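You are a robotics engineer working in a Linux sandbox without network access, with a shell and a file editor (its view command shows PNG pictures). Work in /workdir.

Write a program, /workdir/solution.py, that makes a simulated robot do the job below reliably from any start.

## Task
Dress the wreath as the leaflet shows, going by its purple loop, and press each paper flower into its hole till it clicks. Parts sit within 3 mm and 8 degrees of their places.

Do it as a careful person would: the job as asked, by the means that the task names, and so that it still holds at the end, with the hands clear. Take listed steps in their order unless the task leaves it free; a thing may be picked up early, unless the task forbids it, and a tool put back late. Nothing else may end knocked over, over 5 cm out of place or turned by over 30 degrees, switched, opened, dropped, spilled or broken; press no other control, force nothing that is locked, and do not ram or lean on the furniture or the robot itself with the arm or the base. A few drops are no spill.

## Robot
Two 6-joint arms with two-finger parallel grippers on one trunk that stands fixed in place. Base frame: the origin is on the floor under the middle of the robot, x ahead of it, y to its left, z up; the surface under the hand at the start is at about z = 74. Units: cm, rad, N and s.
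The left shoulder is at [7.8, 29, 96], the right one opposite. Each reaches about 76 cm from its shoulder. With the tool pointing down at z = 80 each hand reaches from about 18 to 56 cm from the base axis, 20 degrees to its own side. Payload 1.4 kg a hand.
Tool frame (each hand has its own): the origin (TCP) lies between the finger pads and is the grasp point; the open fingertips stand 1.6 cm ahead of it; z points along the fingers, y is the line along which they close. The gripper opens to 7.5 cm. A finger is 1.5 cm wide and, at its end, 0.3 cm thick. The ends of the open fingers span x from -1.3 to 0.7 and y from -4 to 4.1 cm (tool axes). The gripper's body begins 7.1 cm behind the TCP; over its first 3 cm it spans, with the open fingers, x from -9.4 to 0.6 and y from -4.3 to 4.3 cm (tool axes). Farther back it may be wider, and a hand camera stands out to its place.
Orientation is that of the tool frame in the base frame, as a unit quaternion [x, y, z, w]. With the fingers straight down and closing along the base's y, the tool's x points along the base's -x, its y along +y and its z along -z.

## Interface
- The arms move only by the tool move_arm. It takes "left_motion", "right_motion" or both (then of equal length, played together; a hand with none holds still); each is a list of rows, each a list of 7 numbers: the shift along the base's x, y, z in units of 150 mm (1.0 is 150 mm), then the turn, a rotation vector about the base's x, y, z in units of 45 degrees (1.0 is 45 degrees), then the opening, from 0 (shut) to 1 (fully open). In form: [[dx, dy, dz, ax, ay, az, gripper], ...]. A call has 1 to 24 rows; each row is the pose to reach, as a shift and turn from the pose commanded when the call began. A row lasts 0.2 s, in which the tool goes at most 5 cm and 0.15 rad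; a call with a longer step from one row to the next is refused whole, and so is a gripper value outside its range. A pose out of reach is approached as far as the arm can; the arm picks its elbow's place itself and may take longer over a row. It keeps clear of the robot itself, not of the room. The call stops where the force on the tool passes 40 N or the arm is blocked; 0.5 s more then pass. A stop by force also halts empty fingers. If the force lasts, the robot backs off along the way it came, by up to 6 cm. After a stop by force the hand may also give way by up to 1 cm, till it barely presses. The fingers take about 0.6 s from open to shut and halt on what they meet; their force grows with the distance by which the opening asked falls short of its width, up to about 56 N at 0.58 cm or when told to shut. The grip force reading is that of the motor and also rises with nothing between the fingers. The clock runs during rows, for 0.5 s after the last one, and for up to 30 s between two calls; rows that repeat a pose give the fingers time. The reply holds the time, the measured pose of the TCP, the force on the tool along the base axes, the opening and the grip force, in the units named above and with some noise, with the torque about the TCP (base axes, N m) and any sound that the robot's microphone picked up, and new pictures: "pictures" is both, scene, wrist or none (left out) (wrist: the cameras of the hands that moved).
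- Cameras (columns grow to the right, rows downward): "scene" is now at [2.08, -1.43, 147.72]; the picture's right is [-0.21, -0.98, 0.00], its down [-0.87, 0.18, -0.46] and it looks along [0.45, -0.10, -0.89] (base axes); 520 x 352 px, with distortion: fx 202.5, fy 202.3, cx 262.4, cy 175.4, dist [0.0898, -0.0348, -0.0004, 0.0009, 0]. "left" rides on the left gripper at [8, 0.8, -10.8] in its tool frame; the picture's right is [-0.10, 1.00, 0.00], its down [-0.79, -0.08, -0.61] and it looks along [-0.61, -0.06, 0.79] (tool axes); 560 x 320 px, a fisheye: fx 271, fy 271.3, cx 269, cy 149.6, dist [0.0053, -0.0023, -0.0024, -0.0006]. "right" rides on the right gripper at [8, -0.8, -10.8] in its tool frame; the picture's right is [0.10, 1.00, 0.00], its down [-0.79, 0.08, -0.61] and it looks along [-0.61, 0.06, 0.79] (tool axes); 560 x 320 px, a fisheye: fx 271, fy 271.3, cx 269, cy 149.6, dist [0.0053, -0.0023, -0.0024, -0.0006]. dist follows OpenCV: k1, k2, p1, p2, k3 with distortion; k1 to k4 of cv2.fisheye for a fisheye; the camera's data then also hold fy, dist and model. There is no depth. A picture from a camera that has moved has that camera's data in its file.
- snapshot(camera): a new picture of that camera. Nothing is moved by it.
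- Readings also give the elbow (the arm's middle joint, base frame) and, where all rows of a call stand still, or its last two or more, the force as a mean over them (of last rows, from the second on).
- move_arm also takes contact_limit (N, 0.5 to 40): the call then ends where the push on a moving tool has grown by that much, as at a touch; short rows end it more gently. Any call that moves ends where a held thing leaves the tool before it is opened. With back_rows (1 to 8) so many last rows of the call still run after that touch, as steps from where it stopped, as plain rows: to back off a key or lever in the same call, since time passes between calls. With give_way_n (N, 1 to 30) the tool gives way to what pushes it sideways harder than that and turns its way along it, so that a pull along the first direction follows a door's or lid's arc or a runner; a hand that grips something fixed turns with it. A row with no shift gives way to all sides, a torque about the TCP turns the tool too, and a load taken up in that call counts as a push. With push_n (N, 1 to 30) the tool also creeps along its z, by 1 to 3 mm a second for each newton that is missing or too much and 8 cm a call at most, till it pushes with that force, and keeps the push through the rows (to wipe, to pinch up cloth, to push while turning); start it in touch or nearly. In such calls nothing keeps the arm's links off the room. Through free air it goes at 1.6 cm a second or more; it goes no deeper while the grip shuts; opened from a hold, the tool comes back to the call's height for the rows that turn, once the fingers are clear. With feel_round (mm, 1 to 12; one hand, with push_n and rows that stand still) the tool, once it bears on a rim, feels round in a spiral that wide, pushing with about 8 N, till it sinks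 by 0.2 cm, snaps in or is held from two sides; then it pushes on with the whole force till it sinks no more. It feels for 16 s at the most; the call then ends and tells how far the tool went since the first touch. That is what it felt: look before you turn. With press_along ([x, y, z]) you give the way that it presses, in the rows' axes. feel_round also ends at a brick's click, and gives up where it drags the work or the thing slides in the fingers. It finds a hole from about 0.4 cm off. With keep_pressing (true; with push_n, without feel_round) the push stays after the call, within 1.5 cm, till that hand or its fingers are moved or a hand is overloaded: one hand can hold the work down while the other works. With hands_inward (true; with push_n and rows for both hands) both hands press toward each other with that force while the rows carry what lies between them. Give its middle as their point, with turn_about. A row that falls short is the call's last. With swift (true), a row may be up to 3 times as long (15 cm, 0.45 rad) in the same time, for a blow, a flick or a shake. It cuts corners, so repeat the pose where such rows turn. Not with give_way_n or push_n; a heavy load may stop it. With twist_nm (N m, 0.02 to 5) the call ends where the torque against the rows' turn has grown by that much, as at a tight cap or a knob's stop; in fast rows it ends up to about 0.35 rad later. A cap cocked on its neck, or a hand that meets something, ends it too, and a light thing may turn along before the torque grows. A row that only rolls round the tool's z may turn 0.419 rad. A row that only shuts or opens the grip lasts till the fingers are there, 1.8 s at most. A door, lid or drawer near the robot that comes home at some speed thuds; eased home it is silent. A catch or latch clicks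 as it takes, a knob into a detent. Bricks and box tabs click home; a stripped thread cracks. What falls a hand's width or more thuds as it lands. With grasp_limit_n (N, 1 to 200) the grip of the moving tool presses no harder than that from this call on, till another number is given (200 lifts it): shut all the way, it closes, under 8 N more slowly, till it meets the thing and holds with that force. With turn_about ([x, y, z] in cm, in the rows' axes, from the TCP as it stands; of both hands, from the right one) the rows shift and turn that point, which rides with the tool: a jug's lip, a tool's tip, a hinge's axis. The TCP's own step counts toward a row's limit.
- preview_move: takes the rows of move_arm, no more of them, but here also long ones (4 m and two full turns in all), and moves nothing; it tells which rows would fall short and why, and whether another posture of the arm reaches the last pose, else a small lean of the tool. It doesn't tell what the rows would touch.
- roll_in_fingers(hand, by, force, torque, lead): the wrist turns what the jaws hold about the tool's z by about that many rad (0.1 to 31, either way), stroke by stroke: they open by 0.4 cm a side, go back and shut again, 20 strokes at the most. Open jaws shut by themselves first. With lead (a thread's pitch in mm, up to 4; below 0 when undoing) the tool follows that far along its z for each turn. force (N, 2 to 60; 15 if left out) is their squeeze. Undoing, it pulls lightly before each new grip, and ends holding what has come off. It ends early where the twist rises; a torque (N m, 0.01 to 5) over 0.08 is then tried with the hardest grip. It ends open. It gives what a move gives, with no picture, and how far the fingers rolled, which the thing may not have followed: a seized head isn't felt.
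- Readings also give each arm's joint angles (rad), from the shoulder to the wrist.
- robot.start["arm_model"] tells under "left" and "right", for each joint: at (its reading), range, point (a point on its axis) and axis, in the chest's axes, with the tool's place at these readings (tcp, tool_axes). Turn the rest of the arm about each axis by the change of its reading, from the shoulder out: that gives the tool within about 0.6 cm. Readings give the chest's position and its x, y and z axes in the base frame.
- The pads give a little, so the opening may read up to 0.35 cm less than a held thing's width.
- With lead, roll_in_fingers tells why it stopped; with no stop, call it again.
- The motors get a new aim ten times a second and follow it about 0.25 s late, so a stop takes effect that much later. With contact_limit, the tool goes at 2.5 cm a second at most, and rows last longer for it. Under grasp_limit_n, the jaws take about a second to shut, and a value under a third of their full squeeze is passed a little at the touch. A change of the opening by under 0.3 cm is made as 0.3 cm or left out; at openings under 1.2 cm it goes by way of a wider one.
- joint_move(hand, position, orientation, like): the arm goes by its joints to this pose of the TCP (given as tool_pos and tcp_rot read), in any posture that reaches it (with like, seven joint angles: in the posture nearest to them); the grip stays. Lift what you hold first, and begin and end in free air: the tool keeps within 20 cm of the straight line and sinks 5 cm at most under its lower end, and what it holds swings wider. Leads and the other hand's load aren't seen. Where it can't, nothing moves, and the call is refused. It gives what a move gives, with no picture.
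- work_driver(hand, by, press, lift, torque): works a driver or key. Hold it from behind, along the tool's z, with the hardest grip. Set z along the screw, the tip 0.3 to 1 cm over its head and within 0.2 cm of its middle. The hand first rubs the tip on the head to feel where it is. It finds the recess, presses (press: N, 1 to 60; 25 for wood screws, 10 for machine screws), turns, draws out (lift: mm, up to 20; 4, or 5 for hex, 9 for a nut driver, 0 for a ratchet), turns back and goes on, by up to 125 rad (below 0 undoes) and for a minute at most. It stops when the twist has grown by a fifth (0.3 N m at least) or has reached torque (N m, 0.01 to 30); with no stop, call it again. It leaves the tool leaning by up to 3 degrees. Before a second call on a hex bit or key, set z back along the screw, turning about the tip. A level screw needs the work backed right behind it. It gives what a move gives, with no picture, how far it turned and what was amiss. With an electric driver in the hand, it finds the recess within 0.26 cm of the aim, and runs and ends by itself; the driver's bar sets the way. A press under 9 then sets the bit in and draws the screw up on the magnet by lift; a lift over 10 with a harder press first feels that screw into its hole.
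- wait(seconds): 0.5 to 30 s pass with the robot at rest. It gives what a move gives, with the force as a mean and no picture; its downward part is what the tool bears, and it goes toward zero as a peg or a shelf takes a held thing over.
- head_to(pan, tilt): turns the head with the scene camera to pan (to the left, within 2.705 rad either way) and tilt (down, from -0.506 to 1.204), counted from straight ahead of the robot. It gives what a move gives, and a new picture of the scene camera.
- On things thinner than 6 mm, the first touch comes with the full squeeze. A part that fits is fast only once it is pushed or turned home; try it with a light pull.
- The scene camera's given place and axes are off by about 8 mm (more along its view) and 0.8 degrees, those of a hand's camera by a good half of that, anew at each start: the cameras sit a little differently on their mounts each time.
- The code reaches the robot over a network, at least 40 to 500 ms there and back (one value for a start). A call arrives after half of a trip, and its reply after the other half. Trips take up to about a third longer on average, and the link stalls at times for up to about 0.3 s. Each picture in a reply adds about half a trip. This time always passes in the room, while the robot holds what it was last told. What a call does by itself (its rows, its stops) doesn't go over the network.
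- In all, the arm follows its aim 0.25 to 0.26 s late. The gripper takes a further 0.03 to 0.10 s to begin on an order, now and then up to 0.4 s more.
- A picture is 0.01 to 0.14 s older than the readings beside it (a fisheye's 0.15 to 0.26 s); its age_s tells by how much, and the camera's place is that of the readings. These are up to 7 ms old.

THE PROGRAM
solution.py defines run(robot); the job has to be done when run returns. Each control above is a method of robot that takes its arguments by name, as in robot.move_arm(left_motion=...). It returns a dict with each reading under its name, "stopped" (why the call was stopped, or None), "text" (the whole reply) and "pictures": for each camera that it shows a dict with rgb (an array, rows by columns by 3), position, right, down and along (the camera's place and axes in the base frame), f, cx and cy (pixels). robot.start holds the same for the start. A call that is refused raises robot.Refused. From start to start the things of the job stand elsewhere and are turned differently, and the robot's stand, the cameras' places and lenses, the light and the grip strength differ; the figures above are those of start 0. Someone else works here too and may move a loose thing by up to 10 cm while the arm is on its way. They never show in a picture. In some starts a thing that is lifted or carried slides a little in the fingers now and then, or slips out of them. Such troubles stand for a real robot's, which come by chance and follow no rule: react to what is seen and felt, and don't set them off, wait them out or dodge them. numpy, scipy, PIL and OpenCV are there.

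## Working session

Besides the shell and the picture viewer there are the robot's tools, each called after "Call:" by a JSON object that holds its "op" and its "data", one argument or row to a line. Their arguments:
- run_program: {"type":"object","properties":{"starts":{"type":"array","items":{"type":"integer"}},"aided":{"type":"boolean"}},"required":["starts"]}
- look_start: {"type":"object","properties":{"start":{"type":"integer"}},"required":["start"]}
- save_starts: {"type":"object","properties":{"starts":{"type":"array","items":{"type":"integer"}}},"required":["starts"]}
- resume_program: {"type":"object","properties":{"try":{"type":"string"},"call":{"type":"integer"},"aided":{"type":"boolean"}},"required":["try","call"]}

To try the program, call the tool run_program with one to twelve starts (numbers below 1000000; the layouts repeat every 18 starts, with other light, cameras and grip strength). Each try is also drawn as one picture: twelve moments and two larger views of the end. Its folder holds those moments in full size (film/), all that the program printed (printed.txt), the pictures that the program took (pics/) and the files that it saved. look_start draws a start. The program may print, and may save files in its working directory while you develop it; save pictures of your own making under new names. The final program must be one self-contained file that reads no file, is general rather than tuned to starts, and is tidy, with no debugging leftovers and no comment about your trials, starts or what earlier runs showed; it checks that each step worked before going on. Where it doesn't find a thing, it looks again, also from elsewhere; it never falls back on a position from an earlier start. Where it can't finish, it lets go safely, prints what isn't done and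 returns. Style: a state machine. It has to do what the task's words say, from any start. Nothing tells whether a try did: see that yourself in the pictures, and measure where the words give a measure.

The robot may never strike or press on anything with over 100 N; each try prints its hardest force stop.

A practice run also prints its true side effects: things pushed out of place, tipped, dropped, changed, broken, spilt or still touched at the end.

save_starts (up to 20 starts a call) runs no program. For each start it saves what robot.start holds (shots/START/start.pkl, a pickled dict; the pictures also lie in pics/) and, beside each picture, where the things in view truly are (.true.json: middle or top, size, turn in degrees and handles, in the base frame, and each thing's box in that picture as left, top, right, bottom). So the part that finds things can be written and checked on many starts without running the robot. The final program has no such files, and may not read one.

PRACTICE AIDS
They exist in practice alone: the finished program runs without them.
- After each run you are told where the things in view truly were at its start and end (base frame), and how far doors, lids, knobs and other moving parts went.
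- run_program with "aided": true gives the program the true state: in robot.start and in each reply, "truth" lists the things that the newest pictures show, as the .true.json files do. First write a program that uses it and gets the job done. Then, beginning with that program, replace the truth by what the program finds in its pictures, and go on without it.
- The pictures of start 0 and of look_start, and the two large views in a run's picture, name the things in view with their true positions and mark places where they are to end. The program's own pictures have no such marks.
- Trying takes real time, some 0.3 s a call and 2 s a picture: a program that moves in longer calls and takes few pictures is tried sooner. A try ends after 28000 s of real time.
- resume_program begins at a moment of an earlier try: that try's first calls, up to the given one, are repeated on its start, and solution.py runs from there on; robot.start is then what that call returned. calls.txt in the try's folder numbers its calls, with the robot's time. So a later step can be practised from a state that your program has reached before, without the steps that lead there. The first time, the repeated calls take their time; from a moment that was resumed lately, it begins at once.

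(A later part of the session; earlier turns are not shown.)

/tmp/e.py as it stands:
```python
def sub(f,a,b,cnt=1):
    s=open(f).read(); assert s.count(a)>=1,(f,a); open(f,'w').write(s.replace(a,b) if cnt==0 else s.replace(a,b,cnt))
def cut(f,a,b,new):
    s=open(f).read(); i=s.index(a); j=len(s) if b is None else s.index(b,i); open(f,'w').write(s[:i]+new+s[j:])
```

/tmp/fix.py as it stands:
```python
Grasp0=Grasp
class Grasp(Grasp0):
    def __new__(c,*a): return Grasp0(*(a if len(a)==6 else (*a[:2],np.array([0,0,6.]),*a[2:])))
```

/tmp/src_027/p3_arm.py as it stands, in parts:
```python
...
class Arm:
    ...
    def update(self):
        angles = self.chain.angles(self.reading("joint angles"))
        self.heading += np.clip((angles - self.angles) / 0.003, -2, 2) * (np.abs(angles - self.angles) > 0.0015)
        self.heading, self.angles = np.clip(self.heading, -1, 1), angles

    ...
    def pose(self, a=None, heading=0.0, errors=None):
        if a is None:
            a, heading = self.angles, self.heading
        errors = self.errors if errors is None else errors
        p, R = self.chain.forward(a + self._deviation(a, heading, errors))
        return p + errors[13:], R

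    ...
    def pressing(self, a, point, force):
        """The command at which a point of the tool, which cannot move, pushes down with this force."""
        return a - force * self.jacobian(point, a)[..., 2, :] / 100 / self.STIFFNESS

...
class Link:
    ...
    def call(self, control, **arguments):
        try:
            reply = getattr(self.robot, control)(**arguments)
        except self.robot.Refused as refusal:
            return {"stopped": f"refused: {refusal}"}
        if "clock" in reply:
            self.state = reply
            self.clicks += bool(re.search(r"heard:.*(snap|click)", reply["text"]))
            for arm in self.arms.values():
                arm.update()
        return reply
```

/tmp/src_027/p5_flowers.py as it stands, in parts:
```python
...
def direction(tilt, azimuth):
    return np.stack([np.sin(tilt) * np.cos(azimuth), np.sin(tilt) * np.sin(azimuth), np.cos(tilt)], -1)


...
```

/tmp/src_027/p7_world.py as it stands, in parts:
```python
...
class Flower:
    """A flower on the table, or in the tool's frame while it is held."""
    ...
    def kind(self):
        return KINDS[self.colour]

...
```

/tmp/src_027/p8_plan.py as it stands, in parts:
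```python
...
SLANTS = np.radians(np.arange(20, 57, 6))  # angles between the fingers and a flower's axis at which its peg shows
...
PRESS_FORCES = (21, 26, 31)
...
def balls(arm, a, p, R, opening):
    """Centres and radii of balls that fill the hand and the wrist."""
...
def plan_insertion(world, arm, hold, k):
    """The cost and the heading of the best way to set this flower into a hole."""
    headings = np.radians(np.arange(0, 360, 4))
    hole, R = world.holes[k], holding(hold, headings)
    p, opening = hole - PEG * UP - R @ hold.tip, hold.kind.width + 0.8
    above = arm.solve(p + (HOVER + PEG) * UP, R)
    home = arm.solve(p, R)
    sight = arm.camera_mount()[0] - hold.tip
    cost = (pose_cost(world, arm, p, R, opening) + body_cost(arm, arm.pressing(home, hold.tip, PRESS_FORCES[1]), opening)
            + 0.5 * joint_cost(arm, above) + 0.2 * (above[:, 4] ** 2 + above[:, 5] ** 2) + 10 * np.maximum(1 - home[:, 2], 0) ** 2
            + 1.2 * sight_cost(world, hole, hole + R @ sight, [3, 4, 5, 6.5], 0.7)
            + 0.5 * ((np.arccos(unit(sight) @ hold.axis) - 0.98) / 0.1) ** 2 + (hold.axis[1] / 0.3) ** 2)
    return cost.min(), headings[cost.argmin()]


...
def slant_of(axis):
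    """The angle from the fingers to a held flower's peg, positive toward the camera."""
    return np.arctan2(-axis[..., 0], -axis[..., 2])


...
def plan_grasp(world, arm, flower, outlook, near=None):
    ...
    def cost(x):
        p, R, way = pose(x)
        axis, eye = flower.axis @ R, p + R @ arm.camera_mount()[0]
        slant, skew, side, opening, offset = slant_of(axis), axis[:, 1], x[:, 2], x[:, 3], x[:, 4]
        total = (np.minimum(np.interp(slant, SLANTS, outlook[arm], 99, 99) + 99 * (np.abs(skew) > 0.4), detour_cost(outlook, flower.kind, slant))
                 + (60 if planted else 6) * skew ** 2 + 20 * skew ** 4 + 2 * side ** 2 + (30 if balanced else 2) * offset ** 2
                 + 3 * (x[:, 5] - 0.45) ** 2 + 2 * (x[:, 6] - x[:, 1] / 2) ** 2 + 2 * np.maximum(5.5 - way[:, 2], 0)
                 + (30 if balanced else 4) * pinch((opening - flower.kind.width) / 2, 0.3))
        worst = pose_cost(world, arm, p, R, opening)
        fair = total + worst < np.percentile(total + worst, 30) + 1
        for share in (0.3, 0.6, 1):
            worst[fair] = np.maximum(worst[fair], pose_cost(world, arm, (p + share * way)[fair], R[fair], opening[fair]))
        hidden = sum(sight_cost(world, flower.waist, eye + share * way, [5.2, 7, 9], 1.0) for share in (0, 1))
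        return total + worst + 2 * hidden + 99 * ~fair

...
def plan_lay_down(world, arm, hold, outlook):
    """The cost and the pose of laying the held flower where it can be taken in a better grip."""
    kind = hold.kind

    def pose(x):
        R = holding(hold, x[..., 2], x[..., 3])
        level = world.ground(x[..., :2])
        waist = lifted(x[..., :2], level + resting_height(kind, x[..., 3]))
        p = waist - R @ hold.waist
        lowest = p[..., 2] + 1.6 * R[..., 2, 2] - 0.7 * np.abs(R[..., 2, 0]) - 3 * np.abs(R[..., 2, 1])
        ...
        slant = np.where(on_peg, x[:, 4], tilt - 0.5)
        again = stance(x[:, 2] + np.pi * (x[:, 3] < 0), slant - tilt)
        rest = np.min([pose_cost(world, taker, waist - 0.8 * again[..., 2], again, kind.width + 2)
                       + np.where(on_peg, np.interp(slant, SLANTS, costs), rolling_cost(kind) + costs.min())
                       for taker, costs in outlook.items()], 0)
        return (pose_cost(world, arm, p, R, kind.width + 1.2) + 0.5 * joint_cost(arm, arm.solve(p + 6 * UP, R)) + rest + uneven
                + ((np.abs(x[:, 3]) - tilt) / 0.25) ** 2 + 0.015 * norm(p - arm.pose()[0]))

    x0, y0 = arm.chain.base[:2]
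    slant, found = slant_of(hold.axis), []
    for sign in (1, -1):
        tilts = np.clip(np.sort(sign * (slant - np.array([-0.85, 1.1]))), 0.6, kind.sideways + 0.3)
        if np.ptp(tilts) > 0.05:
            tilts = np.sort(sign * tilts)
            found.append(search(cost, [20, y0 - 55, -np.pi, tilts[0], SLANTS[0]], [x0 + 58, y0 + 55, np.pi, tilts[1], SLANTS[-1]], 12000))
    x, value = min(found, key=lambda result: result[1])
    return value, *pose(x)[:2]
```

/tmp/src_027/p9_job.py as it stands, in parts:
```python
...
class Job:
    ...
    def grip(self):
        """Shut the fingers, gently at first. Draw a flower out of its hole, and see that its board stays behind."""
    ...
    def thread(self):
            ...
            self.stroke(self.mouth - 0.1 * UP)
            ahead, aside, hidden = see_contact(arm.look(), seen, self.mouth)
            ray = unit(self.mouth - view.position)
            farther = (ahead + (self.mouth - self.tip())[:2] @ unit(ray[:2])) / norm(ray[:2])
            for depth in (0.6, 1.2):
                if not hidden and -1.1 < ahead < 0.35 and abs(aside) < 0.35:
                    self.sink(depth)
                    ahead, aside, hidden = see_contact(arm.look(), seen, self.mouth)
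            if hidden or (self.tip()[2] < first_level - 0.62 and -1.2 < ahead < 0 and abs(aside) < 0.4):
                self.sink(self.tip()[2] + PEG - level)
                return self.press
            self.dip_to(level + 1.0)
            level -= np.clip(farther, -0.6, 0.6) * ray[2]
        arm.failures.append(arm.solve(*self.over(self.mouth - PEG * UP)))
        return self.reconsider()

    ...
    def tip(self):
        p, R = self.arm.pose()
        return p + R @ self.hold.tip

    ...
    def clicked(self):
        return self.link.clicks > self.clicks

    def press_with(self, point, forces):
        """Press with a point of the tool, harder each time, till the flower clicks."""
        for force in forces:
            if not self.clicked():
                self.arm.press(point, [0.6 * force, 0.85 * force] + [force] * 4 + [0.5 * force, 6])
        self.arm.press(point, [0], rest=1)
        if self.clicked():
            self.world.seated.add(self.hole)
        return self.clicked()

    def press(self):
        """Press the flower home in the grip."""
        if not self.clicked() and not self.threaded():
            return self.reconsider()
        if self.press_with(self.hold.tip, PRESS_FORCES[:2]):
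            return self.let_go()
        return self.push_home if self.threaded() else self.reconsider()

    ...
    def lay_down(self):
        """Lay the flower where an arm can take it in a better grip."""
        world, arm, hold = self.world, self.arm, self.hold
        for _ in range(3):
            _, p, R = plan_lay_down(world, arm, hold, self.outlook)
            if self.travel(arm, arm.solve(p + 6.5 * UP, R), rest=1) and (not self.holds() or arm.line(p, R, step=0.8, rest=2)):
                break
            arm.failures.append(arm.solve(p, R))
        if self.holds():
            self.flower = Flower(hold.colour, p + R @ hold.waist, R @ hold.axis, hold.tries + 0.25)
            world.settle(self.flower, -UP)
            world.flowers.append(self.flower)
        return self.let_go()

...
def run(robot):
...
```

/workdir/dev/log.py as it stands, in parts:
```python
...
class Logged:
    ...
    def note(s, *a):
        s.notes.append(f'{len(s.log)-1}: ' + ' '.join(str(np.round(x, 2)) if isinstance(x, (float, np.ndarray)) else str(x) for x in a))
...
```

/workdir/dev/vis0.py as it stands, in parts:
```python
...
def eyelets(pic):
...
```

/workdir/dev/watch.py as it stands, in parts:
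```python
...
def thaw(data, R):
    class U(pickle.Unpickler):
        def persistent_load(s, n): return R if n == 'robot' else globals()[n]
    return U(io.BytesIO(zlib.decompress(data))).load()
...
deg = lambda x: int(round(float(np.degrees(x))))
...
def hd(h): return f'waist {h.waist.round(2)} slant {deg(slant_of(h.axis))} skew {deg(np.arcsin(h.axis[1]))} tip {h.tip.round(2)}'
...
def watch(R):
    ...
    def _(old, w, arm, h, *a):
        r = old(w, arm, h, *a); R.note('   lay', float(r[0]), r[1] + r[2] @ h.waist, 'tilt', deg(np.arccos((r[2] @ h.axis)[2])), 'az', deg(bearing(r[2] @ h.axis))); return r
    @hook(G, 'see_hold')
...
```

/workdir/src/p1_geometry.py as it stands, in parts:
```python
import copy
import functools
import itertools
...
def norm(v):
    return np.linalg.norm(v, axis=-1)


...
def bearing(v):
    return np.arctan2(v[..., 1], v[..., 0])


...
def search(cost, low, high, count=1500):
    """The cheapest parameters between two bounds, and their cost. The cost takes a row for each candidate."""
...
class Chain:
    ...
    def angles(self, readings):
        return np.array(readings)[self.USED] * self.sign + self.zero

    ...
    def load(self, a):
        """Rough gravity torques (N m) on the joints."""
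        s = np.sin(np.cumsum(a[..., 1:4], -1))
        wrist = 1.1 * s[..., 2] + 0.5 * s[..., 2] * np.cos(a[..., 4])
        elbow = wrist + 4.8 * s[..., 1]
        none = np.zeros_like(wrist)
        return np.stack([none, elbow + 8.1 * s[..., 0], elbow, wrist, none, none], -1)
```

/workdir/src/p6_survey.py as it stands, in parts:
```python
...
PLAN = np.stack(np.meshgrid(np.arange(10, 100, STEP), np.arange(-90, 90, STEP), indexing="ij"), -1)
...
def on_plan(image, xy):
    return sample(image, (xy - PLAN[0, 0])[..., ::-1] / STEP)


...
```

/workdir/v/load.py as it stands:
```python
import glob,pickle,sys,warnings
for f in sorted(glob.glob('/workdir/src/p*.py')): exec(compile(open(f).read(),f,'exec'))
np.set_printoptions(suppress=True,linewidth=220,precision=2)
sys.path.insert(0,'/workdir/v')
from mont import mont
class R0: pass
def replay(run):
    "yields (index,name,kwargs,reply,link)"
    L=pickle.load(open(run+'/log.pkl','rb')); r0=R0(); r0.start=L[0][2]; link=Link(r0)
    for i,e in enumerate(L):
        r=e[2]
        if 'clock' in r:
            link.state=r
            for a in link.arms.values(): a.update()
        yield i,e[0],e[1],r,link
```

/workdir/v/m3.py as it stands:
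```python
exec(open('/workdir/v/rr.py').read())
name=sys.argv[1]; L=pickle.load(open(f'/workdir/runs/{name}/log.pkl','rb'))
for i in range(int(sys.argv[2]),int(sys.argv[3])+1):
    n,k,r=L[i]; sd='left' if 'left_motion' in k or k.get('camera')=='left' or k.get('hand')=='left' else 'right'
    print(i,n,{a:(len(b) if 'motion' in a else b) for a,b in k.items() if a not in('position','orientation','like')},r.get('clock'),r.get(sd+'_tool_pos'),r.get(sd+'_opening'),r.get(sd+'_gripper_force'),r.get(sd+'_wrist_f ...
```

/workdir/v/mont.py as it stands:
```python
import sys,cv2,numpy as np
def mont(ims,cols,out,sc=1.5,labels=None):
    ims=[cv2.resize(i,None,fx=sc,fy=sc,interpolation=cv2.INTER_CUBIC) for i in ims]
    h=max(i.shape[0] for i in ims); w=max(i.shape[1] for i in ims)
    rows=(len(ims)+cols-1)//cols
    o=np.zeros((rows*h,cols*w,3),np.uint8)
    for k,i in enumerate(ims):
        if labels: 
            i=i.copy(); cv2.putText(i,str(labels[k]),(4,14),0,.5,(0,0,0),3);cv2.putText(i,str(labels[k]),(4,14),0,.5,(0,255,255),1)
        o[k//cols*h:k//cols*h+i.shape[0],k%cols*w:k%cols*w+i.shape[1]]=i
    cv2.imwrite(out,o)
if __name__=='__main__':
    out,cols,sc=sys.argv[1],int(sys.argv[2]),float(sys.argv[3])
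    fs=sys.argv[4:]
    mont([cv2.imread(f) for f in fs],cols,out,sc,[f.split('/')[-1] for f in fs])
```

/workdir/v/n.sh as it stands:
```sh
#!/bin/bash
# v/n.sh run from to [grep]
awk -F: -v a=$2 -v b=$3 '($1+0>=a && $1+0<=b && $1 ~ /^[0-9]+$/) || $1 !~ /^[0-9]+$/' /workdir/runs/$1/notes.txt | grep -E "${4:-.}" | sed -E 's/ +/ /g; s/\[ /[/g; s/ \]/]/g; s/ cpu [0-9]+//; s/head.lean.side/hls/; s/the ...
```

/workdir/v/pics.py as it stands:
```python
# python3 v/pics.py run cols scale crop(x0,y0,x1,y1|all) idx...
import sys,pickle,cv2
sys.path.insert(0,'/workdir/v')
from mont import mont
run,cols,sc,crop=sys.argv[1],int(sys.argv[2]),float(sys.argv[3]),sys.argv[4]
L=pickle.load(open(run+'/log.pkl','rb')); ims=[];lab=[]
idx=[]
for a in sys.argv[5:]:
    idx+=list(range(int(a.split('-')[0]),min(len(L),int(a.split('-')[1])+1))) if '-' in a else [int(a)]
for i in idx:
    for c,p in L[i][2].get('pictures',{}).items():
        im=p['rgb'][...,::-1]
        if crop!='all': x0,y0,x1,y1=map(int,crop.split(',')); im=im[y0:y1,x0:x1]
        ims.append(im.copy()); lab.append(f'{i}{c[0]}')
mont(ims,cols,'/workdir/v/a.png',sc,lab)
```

```bash
cd /workdir; cat > v/m8.py <<'EOF'
import pickle,subprocess,sys,numpy as np
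rows=[]
for r in sys.argv[1:]:
    subprocess.run(['python3','v/m4.py',r],capture_output=True); rows+=[dict(x,n=r) for x in pickle.load(open('v/takes2.pkl','rb'))]
rows=[r for r in rows if r['res'] in('ok','miss','lost')]
for grp,sel in (('stand',lambda r:r['t']<20),('lie',lambda r:20<=r['t']<150),('top',lambda r:r['t']>=150)):
    R=[r for r in rows if sel(r)]
    for name,f,edges in (('skew',lambda r:abs(r['skew']),[0,5,10,15,20,25,50]),('depth',lambda r:r['w'][2],[0,.5,.7,.9,1.1,1.3,2]),('wx',lambda r:r['w'][0],[-1,-.4,-.25,0,.25,1]),('wy',lambda r:abs(r['w'][1]),[0,.15,.3,.45,1])):
        print(grp,name,[f"{a}-{b}: {sum(r['res']!='ok' for r in R if a<=f(r)<b)}/{sum(1 for r in R if a<=f(r)<b)}" for a,b in zip(edges,edges[1:])])
for r in rows:
    if r['t']>20 and (r['w'][2]>0.98 or abs(r['skew'])>19): print(r['n'],r['run'],r['i'],r['colour'],r['t'],r['hls'],'sl',r['slant'],r['skew'],r['w'],r['res'],r.get('h'),r.get('ho'))
EOF
python3 v/m8.py 022 027
```

```text
stand skew ['0-5: 11/163', '5-10: 0/16', '10-15: 1/5', '15-20: 1/6', '20-25: 1/4', '25-50: 0/0']
stand depth ['0-0.5: 3/54', '0.5-0.7: 5/111', '0.7-0.9: 6/20', '0.9-1.1: 0/7', '1.1-1.3: 0/2', '1.3-2: 0/0']
stand wx ['-1--0.4: 2/16', '-0.4--0.25: 3/52', '-0.25-0: 8/112', '0-0.25: 1/12', '0.25-1: 0/2']
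stand wy ['0-0.15: 9/152', '0.15-0.3: 4/34', '0.3-0.45: 1/8', '0.45-1: 0/0']
lie skew ['0-5: 5/152', '5-10: 1/58', '10-15: 3/36', '15-20: 1/14', '20-25: 7/29', '25-50: 4/7']
lie depth ['0-0.5: 1/19', '0.5-0.7: 1/165', '0.7-0.9: 4/63', '0.9-1.1: 3/22', '1.1-1.3: 3/13', '1.3-2: 4/9']
lie wx ['-1--0.4: 6/14', '-0.4--0.25: 3/30', '-0.25-0: 5/158', '0-0.25: 5/92', '0.25-1: 0/0']
lie wy ['0-0.15: 4/142', '0.15-0.3: 5/102', '0.3-0.45: 3/36', '0.45-1: 7/14']
top skew ['0-5: 0/49', '5-10: 0/0', '10-15: 0/0', '15-20: 0/0', '20-25: 0/0', '25-50: 0/0']
top depth ['0-0.5: 0/2', '0.5-0.7: 0/9', '0.7-0.9: 0/22', '0.9-1.1: 0/16', '1.1-1.3: 0/0', '1.3-2: 0/0']
top wx ['-1--0.4: 0/2', '-0.4--0.25: 0/10', '-0.25-0: 0/26', '0-0.25: 0/11', '0.25-1: 0/0']
top wy ['0-0.15: 0/30', '0.15-0.3: 0/13', '0.3-0.45: 0/6', '0.45-1: 0/0']
022 start36 945 white 63 57, -24, 7 sl 40 24 [-0.26  0.19  1.42] ok [-0.44  0.04  1.31] 3.37
022 start36 1055 pink 56 148, -18, 4 sl 38 -1 [-0.19  0.09  1.1 ] ok [-0.17  0.    1.16] 4.55
022 start36 1093 white 63 -107, -24, 11 sl 41 24 [0.04 0.28 0.74] miss None None
022 start37 516 red 63 87, -24, 2 sl 38 -9 [-0.09  0.19  1.27] ok [-0.05  0.    1.33] 3.6
022 start38 377 white 63 113, -28, -7 sl 35 -1 [0.13 1.71 1.25] miss None None
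022 start38 397 white 63 100, -26, -1 sl 37 12 [-0.56  0.12  2.12] miss None None
022 start38 503 red 63 -11, -16, 10 sl -81 20 [-0.27  0.01  0.83] lost None None
022 start38 686 red 63 128, -12, -16 sl 38 24 [0.04 0.33 0.84] ok [-0.21  0.03  0.75] 3.5
022 start39 495 red 63 150, -18, -18 sl 32 22 [-0.14  0.62  0.87] ok [-0.57 -0.02  0.67] 3.54
022 start40 349 red 63 -151, -14, 9 sl 41 -24 [-0.08 -0.36  0.72] ok [-0.34  0.04  0.61] 3.57
022 start40 656 white 63 124, -23, -7 sl 33 23 [0.08 0.32 0.84] ok [-0.28 -0.04  0.71] 3.55
022 start41 96 yellow 52 -120, 3, 23 sl 28 -23 [-0.26 -0.13  0.96] ok [-0.25  0.18  1.09] 3.58
022 start41 658 white 63 -113, -16, 13 sl 38 -21 [-0.04 -0.32  1.07] ok [-0.25  0.01  0.98] 3.59
022 start41 725 red 63 133, -12, -22 sl 33 24 [0.16 0.57 1.  ] ok [-0.35  0.03  0.8 ] 3.54
022 start41 811 blue 56 48, 50, -16 sl 92 22 [-0.5  -0.55  1.04] miss None None
022 start41 833 blue 56 27, 50, -11 sl 95 24 [-0.29 -0.01  0.77] ok [-0.43 -0.01  0.93] 4.34
022 start43 348 white 63 -84, -30, 16 sl 32 -1 [-0.28 -0.21  1.17] ok [-0.44 -0.02  1.07] 3.53
022 start43 752 pink 56 7, 42, -16 sl 81 25 [-0.12  0.15  1.01] ok [ 0.13 -0.    1.1 ] 4.44
022 start44 599 red 180 -100, -40, 0 sl 140 0 [-0.3   0.15  1.08] ok [-0.29  0.01  0.97] 3.5
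022 start44 847 white 63 -129, -6, 31 sl 26 -24 [-0.3  -0.46  1.22] ok [-0.5  -0.01  1.17] 3.53
022 start45 372 yellow 52 -49, -20, 6 sl 32 1 [-0.23 -0.15  1.24] miss None None
022 start45 394 yellow 52 -80, -10, 0 sl 38 24 [-0.23  0.25  0.31] ok [-0.42 -0.03  0.25] 3.59
022 start45 472 yellow 52 -132, -5, 17 sl 30 -23 [0.09 0.02 0.97] ok [ 0.   -0.05  0.97] 3.62
022 start45 946 yellow 52 145, -14, 4 sl 38 -3 [-0.42  0.13  1.8 ] miss None None
022 start49 66 yellow 114 66, -25, -13 sl 90 -2 [-0.03  0.5   1.1 ] ok [-0.   -0.02  1.18] 3.6
022 start49 324 yellow 52 7, -30, -20 sl -16 30 [-0.25  0.35  1.6 ] ok [-0.62  0.06  1.38] 3.57
022 start49 435 red 63 -30, -30, -7 sl 32 2 [-1.59  0.53  2.59] miss None None
022 start49 843 red 63 -2, -38, -21 sl -29 42 [-0.65  1.13  3.8 ] miss None None
022 start49 860 red 63 19, -37, -16 sl -5 39 [-0.5   0.81  3.27] miss None None
022 start49 1030 red 63 -10, -42, -18 sl -41 45 [-0.26  0.71  1.7 ] miss None None
022 start49 1053 red 63 8, -37, -17 sl -17 43 [-0.34  0.85  3.51] miss None None
022 start50 514 white 180 -111, -29, 1 sl 151 -1 [-0.07  0.37  1.05] ok [-0.25  0.13  0.77] 3.54
022 start50 679 pink 180 -159, -41, 0 sl 139 0 [-0.2   0.06  1.01] ok [-0.03  0.09  1.11] 4.53
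022 start50 823 pink 180 -143, -41, 0 sl 139 0 [-0.17 -0.02  1.06] ok [-0.07  0.14  1.09] 4.59
022 start50 999 pink 180 -124, -41, 1 sl 139 -1 [0.07 0.08 0.99] ok [0.22 0.14 0.97] 4.5
022 start53 921 pink 56 156, 11, -29 sl 32 23 [-0.19  0.44  1.12] ok [0.03 0.04 1.28] 4.35
027 start72 646 white 63 60, -23, 7 sl 41 23 [0.01 0.12 1.56] ok [ 0.06 -0.    1.57] 3.04
027 start72 819 white 63 -105, -27, 13 sl 39 23 [-0.05  0.2   0.74] ok [0.04 0.   0.83] 3.54
027 start75 197 red 63 59, -29, -17 sl 34 -7 [-0.34  0.06  1.02] ok [-0.48  0.    1.  ] 3.63
027 start75 688 red 63 150, -18, -15 sl 33 24 [0.02 0.36 0.71] ok [-0.39  0.    0.53] 3.64
027 start80 333 white 63 37, -10, -12 sl 44 24 [-0.42  0.02  0.88] ok [-0.55 -0.    0.82] 3.55
027 start81 665 pink 56 -122, -20, 16 sl 39 24 [ 0.08 -0.32  0.88] miss None None
027 start81 854 red 63 -35, 32, 40 sl 28 -23 [ 0.05 -0.36  1.36] miss None None
027 start81 889 red 63 -68, 52, 12 sl 111 -11 [-0.19  0.14  1.05] ok [-0.08  0.05  1.22] 3.56
027 start82 443 red 63 102, -18, -9 sl 38 23 [-0.09  0.21  0.7 ] ok [-0.05 -0.01  0.77] 3.34
027 start82 614 white 63 -132, -1, 32 sl 32 -23 [-0.14 -0.38  1.15] ok [-0.18  0.02  1.19] 3.56
027 start83 301 white 63 112, -21, -11 sl 39 8 [0.09 0.21 1.02] ok [ 0.24 -0.    1.11] 3.59
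027 start83 783 pink 56 -46, 44, 20 sl 86 -18 [-0.09 -0.1   1.35] ok [-0.17 -0.05  1.37] 4.54
027 start83 853 white 63 -101, -16, 13 sl 37 -24 [-0.29 -0.35  1.02] ok [-0.43  0.02  0.96] 3.54
027 start83 907 red 63 128, -31, -21 sl 38 -23 [-0.08  0.27  1.03] miss None None
027 start85 348 yellow 114 61, -24, -14 sl 90 2 [-0.22  0.24  1.11] ok [-0.09  0.    1.23] 3.61
027 start85 664 white 101 -63, 33, -5 sl -69 -13 [ 0.01 -0.09  1.1 ] ok [-0.55  0.01  0.63] 3.53
027 start85 843 red 63 -25, -32, -34 sl -51 26 [-0.24  0.04  1.42] ok [-0.22 -0.    1.42] 3.48
027 start86 366 yellow 147 -36, 43, -16 sl -103 7 [0.09 0.38 1.19] ok [ 0.48 -0.01  1.4 ] 2.79
027 start87 82 yellow 52 -46, -6, -7 sl 38 22 [-0.3  -0.35  0.77] ok [-0.41 -0.02  0.66] 3.53
027 start87 897 white 63 100, -32, -24 sl 37 -21 [-0.15  0.42  1.02] miss None None
027 start87 921 white 63 -82, 41, 22 sl 92 -16 [-0.1  -0.5   1.32] lost None None
027 start87 944 white 63 -70, 43, 18 sl 95 -19 [ 0.06 -0.49  1.07] ok [ 0.26 -0.02  1.26] 3.53
027 start88 241 yellow 52 44, 2, -25 sl -40 7 [0.08 0.17 1.08] ok [ 0.01 -0.    1.21] 3.64
027 start88 270 yellow 52 174, -20, -1 sl 32 3 [-0.47  0.08  1.1 ] miss None None
027 start88 299 yellow 52 139, -10, -11 sl 32 21 [ 0.21 -0.01  0.9 ] ok [0.02 0.05 0.79] 3.6
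```

```bash
cd /workdir; cat > /tmp/ed5.py <<'EOF'
exec(open('/tmp/e.py').read())
P8,P9,P3='/workdir/src/p8_plan.py','/workdir/src/p9_job.py','/workdir/src/p3_arm.py'
sub(P8,"99 * (np.abs(skew) > 0.4)","99 * (np.abs(skew) > 0.35)")
sub(P8,"+ 3 * (x[:, 5] - 0.45) ** 2","+ 4 * (x[:, 5] - 0.45) ** 2")
sub(P8,"arm.pressing(home, hold.tip, PRESS_FORCES[1])","arm.pressing(home, hold.tip, PRESS_FORCES[0])")
cut(P8,"    x0, y0 = arm.chain.base[:2]\n    slant, found","    return value, *pose(x)[:2]",'''    x0, y0 = arm.chain.base[:2]
    found = []
    for sign in (1, -1):
        tilts = np.sort(sign * np.clip(sign * (slant_of(hold.axis) - np.array([-0.85, 1.1])), 0.6, kind.sideways + 0.3))
        found.append(search(cost, [20, y0 - 55, -np.pi, tilts[0], SLANTS[0]], [x0 + 58, y0 + 55, np.pi, tilts[1], SLANTS[-1]], 12000))
    x, value = min(found, key=lambda result: result[1])
''')
sub(P9,"self.press_with(self.hold.tip, PRESS_FORCES[:2])","self.press_with(self.hold.tip, PRESS_FORCES[:1])")
sub(P9,"            if hidden or (self.tip()[2] < first_level","            if self.clicked():\n                return self.press\n            if hidden or (self.tip()[2] < first_level")
sub(P3,'''        if "clock" in reply:
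            self.state = reply
            self.clicks += bool(re.search(r"heard:.*(snap|click)", reply["text"]))
''','''        self.clicks += bool(re.search(r"heard:.*(snap|click)", reply["text"]))
        if "clock" in reply:
            self.state = reply
''')
EOF
cat /tmp/e.py; python3 /tmp/ed5.py; tail -12 src/p8_plan.py; cat > v/unused.py <<'EOF'
import ast,re,glob,collections
src=''.join(open(f).read() for f in sorted(glob.glob('/workdir/src/p*.py'))); t=ast.parse(src)
use=collections.Counter(); defs=set()
for n in ast.walk(t):
    if isinstance(n,ast.Name): (use.update([n.id]) if isinstance(n.ctx,ast.Load) else defs.add(n.id))
    if isinstance(n,ast.Attribute): (use.update([n.attr]) if isinstance(n.ctx,ast.Load) else defs.add(n.attr))
    if isinstance(n,(ast.FunctionDef,ast.ClassDef)): defs.add(n.name)
    if isinstance(n,ast.alias): defs.add(n.asname or n.name)
print('unused',[d for d in defs if not use[d]])
for f in ast.walk(t):
    if isinstance(f,ast.FunctionDef):
        loads={n.id for n in ast.walk(f) if isinstance(n,ast.Name) and isinstance(n.ctx,ast.Load)}
        st={n.id for n in ast.walk(f) if isinstance(n,ast.Name) and isinstance(n.ctx,ast.Store)}|{a.arg for a in f.args.args}
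        if st-loads-{'_','self'}: print(f.name,st-loads-{'_','self'})
print(len(src.split('\n')),'lines; longest',max(map(len,src.split('\n'))),sum(len(l)>130 for l in src.split('\n')))
EOF
python3 v/unused.py
```

```text
def sub(f,a,b,cnt=1):
    s=open(f).read(); assert s.count(a)>=1,(f,a); open(f,'w').write(s.replace(a,b) if cnt==0 else s.replace(a,b,cnt))
def cut(f,a,b,new):
    s=open(f).read(); i=s.index(a); j=len(s) if b is None else s.index(b,i); open(f,'w').write(s[:i]+new+s[j:])
                       + np.where(on_peg, np.interp(slant, SLANTS, costs), rolling_cost(kind) + costs.min())
                       for taker, costs in outlook.items()], 0)
        return (pose_cost(world, arm, p, R, kind.width + 1.2) + 0.5 * joint_cost(arm, arm.solve(p + 6 * UP, R)) + rest + uneven
                + ((np.abs(x[:, 3]) - tilt) / 0.25) ** 2 + 0.015 * norm(p - arm.pose()[0]))

    x0, y0 = arm.chain.base[:2]
    found = []
    for sign in (1, -1):
        tilts = np.sort(sign * np.clip(sign * (slant_of(hold.axis) - np.array([-0.85, 1.1])), 0.6, kind.sideways + 0.3))
        found.append(search(cost, [20, y0 - 55, -np.pi, tilts[0], SLANTS[0]], [x0 + 58, y0 + 55, np.pi, tilts[1], SLANTS[-1]], 12000))
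    x, value = min(found, key=lambda result: result[1])
    return value, *pose(x)[:2]
unused ['__init__', '_']
1884 lines; longest 146 4
```

```bash
cd /workdir; cat > /tmp/ed6.py <<'EOF'
exec(open('/tmp/e.py').read())
P1,P8,P9='/workdir/src/p1_geometry.py','/workdir/src/p8_plan.py','/workdir/src/p9_job.py'
sub(P1,"import copy\n",'''"""Dress a wreath with paper flowers as its leaflet shows.

The head's camera finds the wreath, its loop, the leaflet's pattern and the loose flowers, and each arm is calibrated
on the wreath's eyelets. For each flower the state machine in Job then goes

    survey -> inspect -> plan -> take -> carry -> approach -> thread -> press -> survey

with side ways for a flower that cannot be seen (sweep), a grip that does not suit the hole (lay_down), a wreath that
has been moved (find_wreath) and a flower that does not click in the grip (push_home). Only a click counts as done.

Lengths are in cm and angles in rad, in the base frame unless another is named.
"""

import copy
''')
sub(P8,'''    x, value = min(found, key=lambda result: result[1])
    return value, *pose(x)[:2]''','''    return pose(min(found, key=lambda result: result[1])[0])[:2]''')
sub(P8,'"""The cost and the pose of laying the held flower where it can be taken in a better grip."""','"""The tool\'s pose that lays the held flower where it can be taken in a better grip."""')
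sub(P9,"_, p, R = plan_lay_down(","p, R = plan_lay_down(")
sub('/workdir/dev/watch.py',"R.note('   lay', float(r[0]), r[1] + r[2] @ h.waist, 'tilt', deg(np.arccos((r[2] @ h.axis)[2])), 'az', deg(bearing(r[2] @ h.axis))); return r","R.note('   lay', 0.0, r[0] + r[1] @ h.waist, 'tilt', deg(np.arccos((r[1] @ h.axis)[2])), 'az', deg(bearing(r[1] @ h.axis))); return r")
EOF
python3 /tmp/ed6.py; cat > v/t10.py <<'EOF'
exec(open('/workdir/v/rr.py').read())
fr=pickle.load(open('/workdir/runs/027_start87/frozen.pkl','rb'))
for f in [f for f in fr if f[1]=='lay_down'][:5]:
    j=thaw(f[2],None); p,R=plan_lay_down(j.world,j.arm,j.hold,j.outlook); print(hd(j.hold),(p+R@j.hold.waist).round(1),deg(np.arccos((R@j.hold.axis)[2])),'lean',deg(np.arccos(-R[2,2])))
for s in (180,-170,170):
    h=Flower('red',np.array([0,0,.8]),direction(np.pi-np.radians(s),np.pi)); p,R=plan_lay_down(j.world,j.arm,h,j.outlook); print(hd(h),(p+R@h.waist).round(1),deg(np.arccos((R@h.axis)[2])),'lean',deg(np.arccos(-R[2,2])))
EOF
python3 v/t10.py; dev/mk.sh dev/e11.py
```

```text
waist [-0.41 -0.02  0.66] slant 37 skew 24 tip [ 1.07 -1.11  2.63] [ 54.2 -34.5  78.2] 52 lean 23
waist [-0.87 -0.    0.63] slant -127 skew 5 tip [-3.01 -0.23 -1.  ] [38.  18.8 78.1] 115 lean 12
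waist [-0.56 -0.03  0.61] slant -120 skew 2 tip [-2.89 -0.14 -0.74] [37.9 19.  78.1] 112 lean 8
waist [-0.38  0.01  0.76] slant -59 skew 1 tip [-2.68 -0.03  2.16] [ 49.3 -33.8  78.1] 51 lean 8
waist [-0.   -0.03  1.21] slant -135 skew 0 tip [-1.91 -0.04 -0.71] [54.2 19.6 78.1] 114 lean 21
waist [0.  0.  0.8] slant 180 skew 0 tip [ 0.   0.  -2.8] [52.3 19.8 78.1] 118 lean 62
waist [0.  0.  0.8] slant -170 skew 0 tip [-0.63  0.   -2.75] [50.5 24.  78.1] 118 lean 52
waist [0.  0.  0.8] slant 170 skew 0 tip [ 0.63 -0.   -2.75] [52.3 20.4 78.2] 108 lean 62
```

```bash
cd /workdir; python3 v/sum.py 027_start87,027_start75 | sed -E 's/ ghost [a-z]+ \[[^]]*\] (\?|t[0-9]+ az-?[0-9]+) tries [0-9.]+/ g/g; s/yellow/Y/; s/ ok !snap P21:-1.45?t[0-9]/ OK/; s/ TH.*//' | cut -c1-120
```

```text
== 027_start87 
64 I r Y t0/t0@46,-27 Tr1.63 NOFIT
76 I r Y t52/t51@51,-28 Tr5.46 C(37,24) LAY
100 I r Y t52/t52@50,-34 Tr2.05 C(31,-2)(32,-3)
149 I l Y t0/t0@38,32 Tl1.75 C(26,-2)(25,-4)
192 I l Y t151/t155@53,9 Tr11.72 C(-127,5) LAY
216 I l Y t180/t180@35,19 Tl12.09 C(-120,2) LAY
240 I r Y t114/t113@37,19 Tr7.72 C(-59,1) LAY
266 I r Y t52/t52@47,-7 Tr1.95 C(32,-16)(28,-17)
315 I l Y t180/t180@67,15 Tl14.06 C(-135,0) LAY
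340 I l Y t114/t113@53,20 Tl8.15 C(80,6) LAY
366 I l Y t52/t52@50,20 Tl1.94 C(27,-1)(26,0)
415 I r white t63/t63@36,-51 Tr1.26 C(38,-1)(37,-1)
454 I r pink t0/t0@29,-39 Tr2.18 C(32,1)(33,0)
490 I l red t63/t63@32,12 Tl3.1 C(42,-10)(41,-14)
529 I r pink t0/t0@48,-50 Tr0.82 C(38,0)(36,1)
568 I r white t63/t63@66,-35 Tr1.81 C(38,14)(36,11)
615 I l red t63/t63@58,33 Tl6.67 C(-70,1) LAY
639 I r red t63/t64@35,10 Tr0.67 C(40,0)(38,-1)
691 I r blue t0/t0@63,-50 Tr1.39 C(34,2)(34,3)
729 I r red t63/t63@74,-38 Tr10.34 C(114,15) LAY
754 I r red t63/t64@52,-36 Tr1.54 C(37,4)(37,1)
791 I l pink t0/t0@30,29 Tl1.39 C(31,-4)(30,-2)
842 I l blue t0/t0@66,25 Tl1.12 C(36,1)(35,2)
890 I l white t63/t63@69,10 Tl5.48
914 I l white t63/t64@66,1 Tl10.78 !LEFT C
937 I l white t63/t64@67,1 Tl9.97 C(93,-15) LAY
963 I l white t63/t64@50,19 Tl1.09 C(32,-6)(33,-6)
END seated 15 clock 2241.2
== 027_start75 
62 I l Y t180/t180@45,49 Tl14.62 C(155,-1) LAY
86 I l Y t114/t113@44,39 Tl8.15 C(78,-8) LAY
110 I l Y t52/t52@45,38 Tl1.97 C(32,-1)(32,2)
149 I l pink t0/t0@25,29 Tr1.2 C(32,-6)(32,-12)
191 I l red t63/t63@26,41 Tl4.14 C(35,-13)(35,-17)
240 I l Y t180/t180@51,24 Tl14.77 C(154,0) LAY g
266 I r Y t114/t113@45,-18 Tr8.16 C(80,-6) LAY g
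290 I r Y t52/t52@46,-19 Tr2.48 C(31,-1)(33,3)
337 I r Y t0/t0@50,-33 Tr1.7 C(26,-1)(27,3)
384 I r red t180/t180@24,-21 Tl15.18 !FORCE
400 I r red t180/t180@24,-21 Tl14.66 C(162,-4) LAY
424 I r red t63/t64@36,-20 Tr1.03 C(32,-5)(33,-2)
461 I r blue t56/t56@40,-30 Tr3.49 C(39,8)(37,9)
518 I l Y t0/t0@61,28 Tl1.64 C(31,1)(30,-3)
566 I r pink t56/t56@37,-11 Tr3.0 C(37,11)(37,7)
608 I l white t63/t63@34,27 Tl7.64 C(-77,-4) LAY
633 I r white t63/t64@29,-9 Tr2.32 C(36,-1)(35,-2)
682 I l red t63/t63@36,45 Tl5.92 C(36,15)(37,12)
721 I l blue t180/t180@36,64 Tl11.61 C(-128,1) LAY
747 I l blue t82/t86@34,35 Tl0.98 C(40,-1)(39,-6)
783 I r white t63/t63@27,-35 Tr7.46 C(82,5) LAY
810 I l white t63/t64@34,-21 Tl1.38 C(32,-3)(33,-5)
847 I r pink t0/t0@61,-18 Tr0.77 C(31,2)(30,2)
889 I r white t63/t63@36,-40 Tr1.3 C(33,-3)(30,-2)
END seated 15 clock 2154.2
```

```bash
cd /workdir; cat > v/m9.py <<'EOF'
exec(open('/workdir/v/rr.py').read())
import glob
for d in sorted(glob.glob(f'/workdir/runs/{sys.argv[1]}_*')):
    L=pickle.load(open(d+'/log.pkl','rb')); fr=pickle.load(open(d+'/frozen.pkl','rb')); J=thaw(fr[-1][2],None)
    if d==sorted(glob.glob(f'/workdir/runs/{sys.argv[1]}_*'))[0] and len(sys.argv)>2: print(L[0][2]['truth'][1])
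    prev=None
    for (a,b) in zip(fr,fr[1:]):
        if a[1]!='survey': continue
        i=b[0]; T=[t for t in L[i][2].get('truth',[]) if 'head' in t['name']]
        if prev:
            i0,T0,tgt=prev
            for t in T0:
                c=np.array(t['centre']); same=[u for u in T if u['name']==t['name']]
                if not same: continue
                u=min(same,key=lambda u:norm(np.array(u['centre'])-c)); m=norm(np.array(u['centre'])-c)
                if (m>1.5 or abs(u['tilt']-t['tilt'])>20) and norm((c-tgt)[:2])>3.5:
                    new=[u for u in same if all(norm(np.array(u['centre'])-np.array(w['centre']))>1 for w in T0)]
                    best=(99,)
                    for q in range(i0,i):
                        r=L[q][2]
                        if 'clock' not in r: continue
                        for sd,arm in J.link.arms.items():
                            an=arm.chain.angles(r[sd+'_joint angles']); C,R_=balls(arm,an,*arm.pose(an),r[sd+'_opening']); g=norm(C-c)-R_-2.2
                            if g.min()<best[0]: best=(round(g.min(),1),int(g.argmin()),q,[f[1] for f in fr if f[0]<q][-1])
                    print(d[-7:],i0,i,t['name'][:5],c,t['tilt'],'->',[(u['centre'],u['tilt']) for u in new if u['tilt']>3 or u['centre'][2]<76.6 or 1][:2],'nearest',best)
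        j=thaw(b[2],None); prev=(i,T,j.flower.waist if j.flower else np.zeros(3))
EOF
python3 v/m9.py 027 | sed 's/np.float64//g' | cut -c1-200
```

```text
start75 62 86 hydra [40.2 52.8 76.6] 0 -> [([36.7, 64.3, 76.6], 180)] nearest ((2.1), 18, 73, 'take')
start80 327 351 peony [ 32.9 -16.4  76.5] 0 -> [([33.8, -18.2, 75.5], 56)] nearest ((0.7), 44, 340, 'take')
start81 62 117 peony [ 53.6 -54.1  76.5] 0 -> [([52.6, -59.9, 75.5], 56)] nearest ((1.5), 3, 73, 'take')
start85 615 658 rose  [17.9 -9.5 75.2] 63 -> [] nearest ((10.6), 49, 629, 'take')
start85 726 771 rose  [17.9 -9.5 75.2] 63 -> [] nearest ((16.7), 49, 764, 'press')
start85 824 830 rose  [17.9 -9.5 75.2] 63 -> [] nearest ((45.1), 49, 828, 'survey')
start88 263 284 peony [28.7 17.  76.5] 0 -> [([30.2, 15.9, 75.5], 56)] nearest ((0.7), 32, 278, 'take')
```

```bash
cd /workdir; cat > v/t11.py <<'EOF'
exec(open('/workdir/v/rr.py').read())
import glob
for d in sorted(glob.glob('/workdir/runs/027_*')):
    fr=pickle.load(open(d+'/frozen.pkl','rb')); j=thaw(fr[2][2],None); P=PLAN[j.world.table>0]
    print(d[-2:],P.min(0),P.max(0),'least edge distance',np.sort([on_plan(j.world.table,f.waist[None,:2])[0] for f in j.world.flowers])[:3].round(1))
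EOF
python3 v/t11.py; W=170 v/n.sh 027_start75 62 86 | grep -v "fit t"; python3 v/pics.py runs/027_start75 3 1 all 69 72 75 78 >/dev/null;  python3 v/m3.py 027_start75 66 80 | cut -c1-110
```

```text
72 [ 16.  -76.5] [86.25 50.  ] least edge distance [0.7 2.6 3.8]
73 [ 15.5  -62.25] [88.75 68.  ] least edge distance [5.7 7.4 7.9]
75 [ 19.75 -58.75] [94.25 73.25] least edge distance [3.1 5.5 6. ]
78 [ 23.75 -68.75] [99.75 64.  ] least edge distance [2.9 4.5 5.3]
80 [ 25.25 -62.5 ] [96.75 66.25] least edge distance [0.2 4.8 5. ]
81 [ 25.   -78.25] [98.25 51.25] least edge distance [5.  5.3 6.9]
82 [ 24.5 -68.5] [98.75 63.  ] least edge distance [5.7 6.2 7.9]
83 [ 25.  -59.5] [99.75 72.75] least edge distance [2.6 3.2 9.3]
85 [ 15.5 -58. ] [89.5 73. ] least edge distance [0.7 4.8 5.5]
86 [ 15.25 -69.  ] [89.  63.5] least edge distance [4.8 5.3 6. ]
87 [ 24.25 -71.5 ] [97.25 56.5 ] least edge distance [5.5 6.  7.4]
88 [ 24.5 -74.5] [98.5 58. ] least edge distance [4.1 4.5 8.6]
62: seated 0 missing 0 ring [42.5 6.98 -0.] boards [41.24 -20.29 0.06 42.25 36.49 0.]
62: INSPECT clock 105.7 left yellow [44.5 48. 76.8] ? tries 0 hole 11
68: locate True 2 yellow [44.7 48.6 75.6] t180 az-110 tries 0.25 centre [44.7 48.6 76.1] truth chrys [45.1, 48.6, 76.2] t180
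68: PLAN clock 133.7 left yellow [44.7 48.6 75.6] t180 az-110 tries 0.25 hole 11
68: grasp left cost 14.62 hls [-70, -24, -2] [7.23 -0.11 0.73 -0.23] slant 156 skew 2 gap 0.62 1
68: grasp right cost 81.64 hls [207, -46, -30] [6.93 -0.1 0.81 -0.34] slant 134 skew 30 gap -2.69 44
68: TAKE clock 133.7 left yellow [44.7 48.6 75.6] t180 az-110 tries 0.25 hole 11
71: locate True 3 yellow [44.7 48.6 75.7] t180 az-93 tries 0.25 centre [44.7 48.6 76.2] truth chrys [45.1, 48.6, 76.2] t180
71: grasp left cost 14.42 hls [-77, -24, -1] [6.57 -0.06 0.63 -0.21] slant 156 skew 1 gap 0.69 1
74: locate True 4 yellow [44.8 48.8 75.7] t180 az-86 tries 0.25 centre [44.8 48.8 76.2] truth chrys [45.1, 48.6, 76.2] t180
74: lastlook True kin [0.22 -0.2 0.05] seen [0.08 0.04 0.05] waist [0.16 -0.22 0.73] clear 1.0 elbow 1.32
77: CARRY clock 164.1 left yellow [44.8 48.8 75.7] t180 az-86 tries 0.25 hole 11
78: hold waist [0.16 -0. 0.73] slant 156 skew 1 tip [1.26 -0.06 -1.73] -> waist [-0.25 -0.09 0.55] slant 155 skew -1 tip [0.87 -0.05 -1.91] o 3.61 tilt 178 [45.2 47.4 83.
78: insertion 11 283.55 heading 288 neighbours False False
78: LAY_DOWN clock 164.1 left yellow [44.8 48.8 75.7] t180 az-86 tries 0.25 hole 11
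78: lay 7.2 [43.95 38.69 78.05] tilt 114 az -55
83: SURVEY clock 181.7 left yellow [44. 38.7 78.] t114 az-55 tries 0.5 hole 11
86: seated 0 missing 0 ring [42.48 7.01 -0.] boards [41.24 -20.28 0.06 42.25 36.49 0.]
86: PLAN clock 187.2 left yellow [44. 38.7 78.] t114 az-55 tries 0.5 hole 11
86: grasp left cost 8.05 hls [-57, -36, 1] [6.95 0.02 0.64 -0.47] slant 78 skew 1 gap 0.84 19
86: grasp right cost 41.87 hls [93, 55, -33] [4.95 0.28 1.29 0.6] slant -72 skew -10 gap -0.22 0
86: INSPECT clock 187.2 left yellow [44. 38.7 78.] t114 az-55 tries 0.5 hole 11
66 move_arm {'left_motion': 13} 132.7 [44.89, 46.45, 84.4] 7.5 0.0 [6.4, 1.5, -1.8] []
67 joint_move {'hand': 'left'} 133.7 [44.85, 46.51, 84.34] 7.5 0.1 [-0.5, -0.1, -0.5] []
68 snapshot {'camera': 'left'} None None None None None ['taken']
69 move_arm {'left_motion': 19} 145.8 [45.46, 47.77, 82.06] 7.2 0.1 [0.5, -0.5, 2.7] []
70 joint_move {'hand': 'left'} 146.8 [45.5, 47.72, 82.14] 7.2 0.0 [-0.5, -0.3, 0.3] []
71 snapshot {'camera': 'left'} None None None None None ['taken']
72 move_arm {'left_motion': 4} 151.4 [45.24, 47.55, 81.76] 6.6 0.1 [8.6, 1.7, -1.9] []
73 move_arm {'left_motion': 12} 154.8 [45.31, 48.78, 76.07] 6.6 0.1 [0.3, -1.6, 3.1] []
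74 snapshot {'camera': 'left'} None None None None None ['taken']
75 move_arm {'left_motion': 1, 'grasp_limit_n': 4} 160.4 [44.94, 48.94, 75.8] 3.67 7.3 [-2.8, -1.3, 1.9] []
76 move_arm {'left_motion': 3, 'grasp_limit_n': 20} 161.8 [44.93, 48.95, 75.79] 3.61 16.5 [-3.2, -1.0, 2.3] []
77 move_arm {'left_motion': 8} 164.1 [45.51, 47.67, 82.97] 3.61 16.3 [0.2, 1.5, -4.2] []
78 snapshot {'camera': 'left'} None None None None None ['taken']
79 move_arm {'left_motion': 15} 173.9 [43.95, 39.71, 84.86] 3.61 16.8 [7.1, 4.7, -1.3] []
80 joint_move {'hand': 'left'} 174.8 [43.94, 39.64, 84.78] 3.61 16.4 [0.6, -0.4, -0.4] []
```

```bash
cd /workdir; python3 v/pics.py runs/027_start75 3 1 all 65 68 71 74 78 86 >/dev/null; python3 - <<'EOF'
import pickle
L=pickle.load(open('/workdir/runs/027_start75/log.pkl','rb'))
for i in range(62,87):
    T=[t for t in L[i][2].get('truth',[]) if 'hydra' in t['name'] and t['centre'][1]>30]
    if L[i][2].get('pictures') and T: print(i,T[0]['centre'],T[0]['tilt'])
EOF
```

```text
62 [40.2, 52.8, 76.6] 0
65 [40.2, 52.8, 76.6] 0
68 [40.2, 52.8, 76.6] 0
71 [36.7, 64.3, 76.6] 180
74 [36.7, 64.3, 76.6] 180
78 [36.7, 64.3, 76.6] 180
86 [36.7, 64.3, 76.6] 180
```

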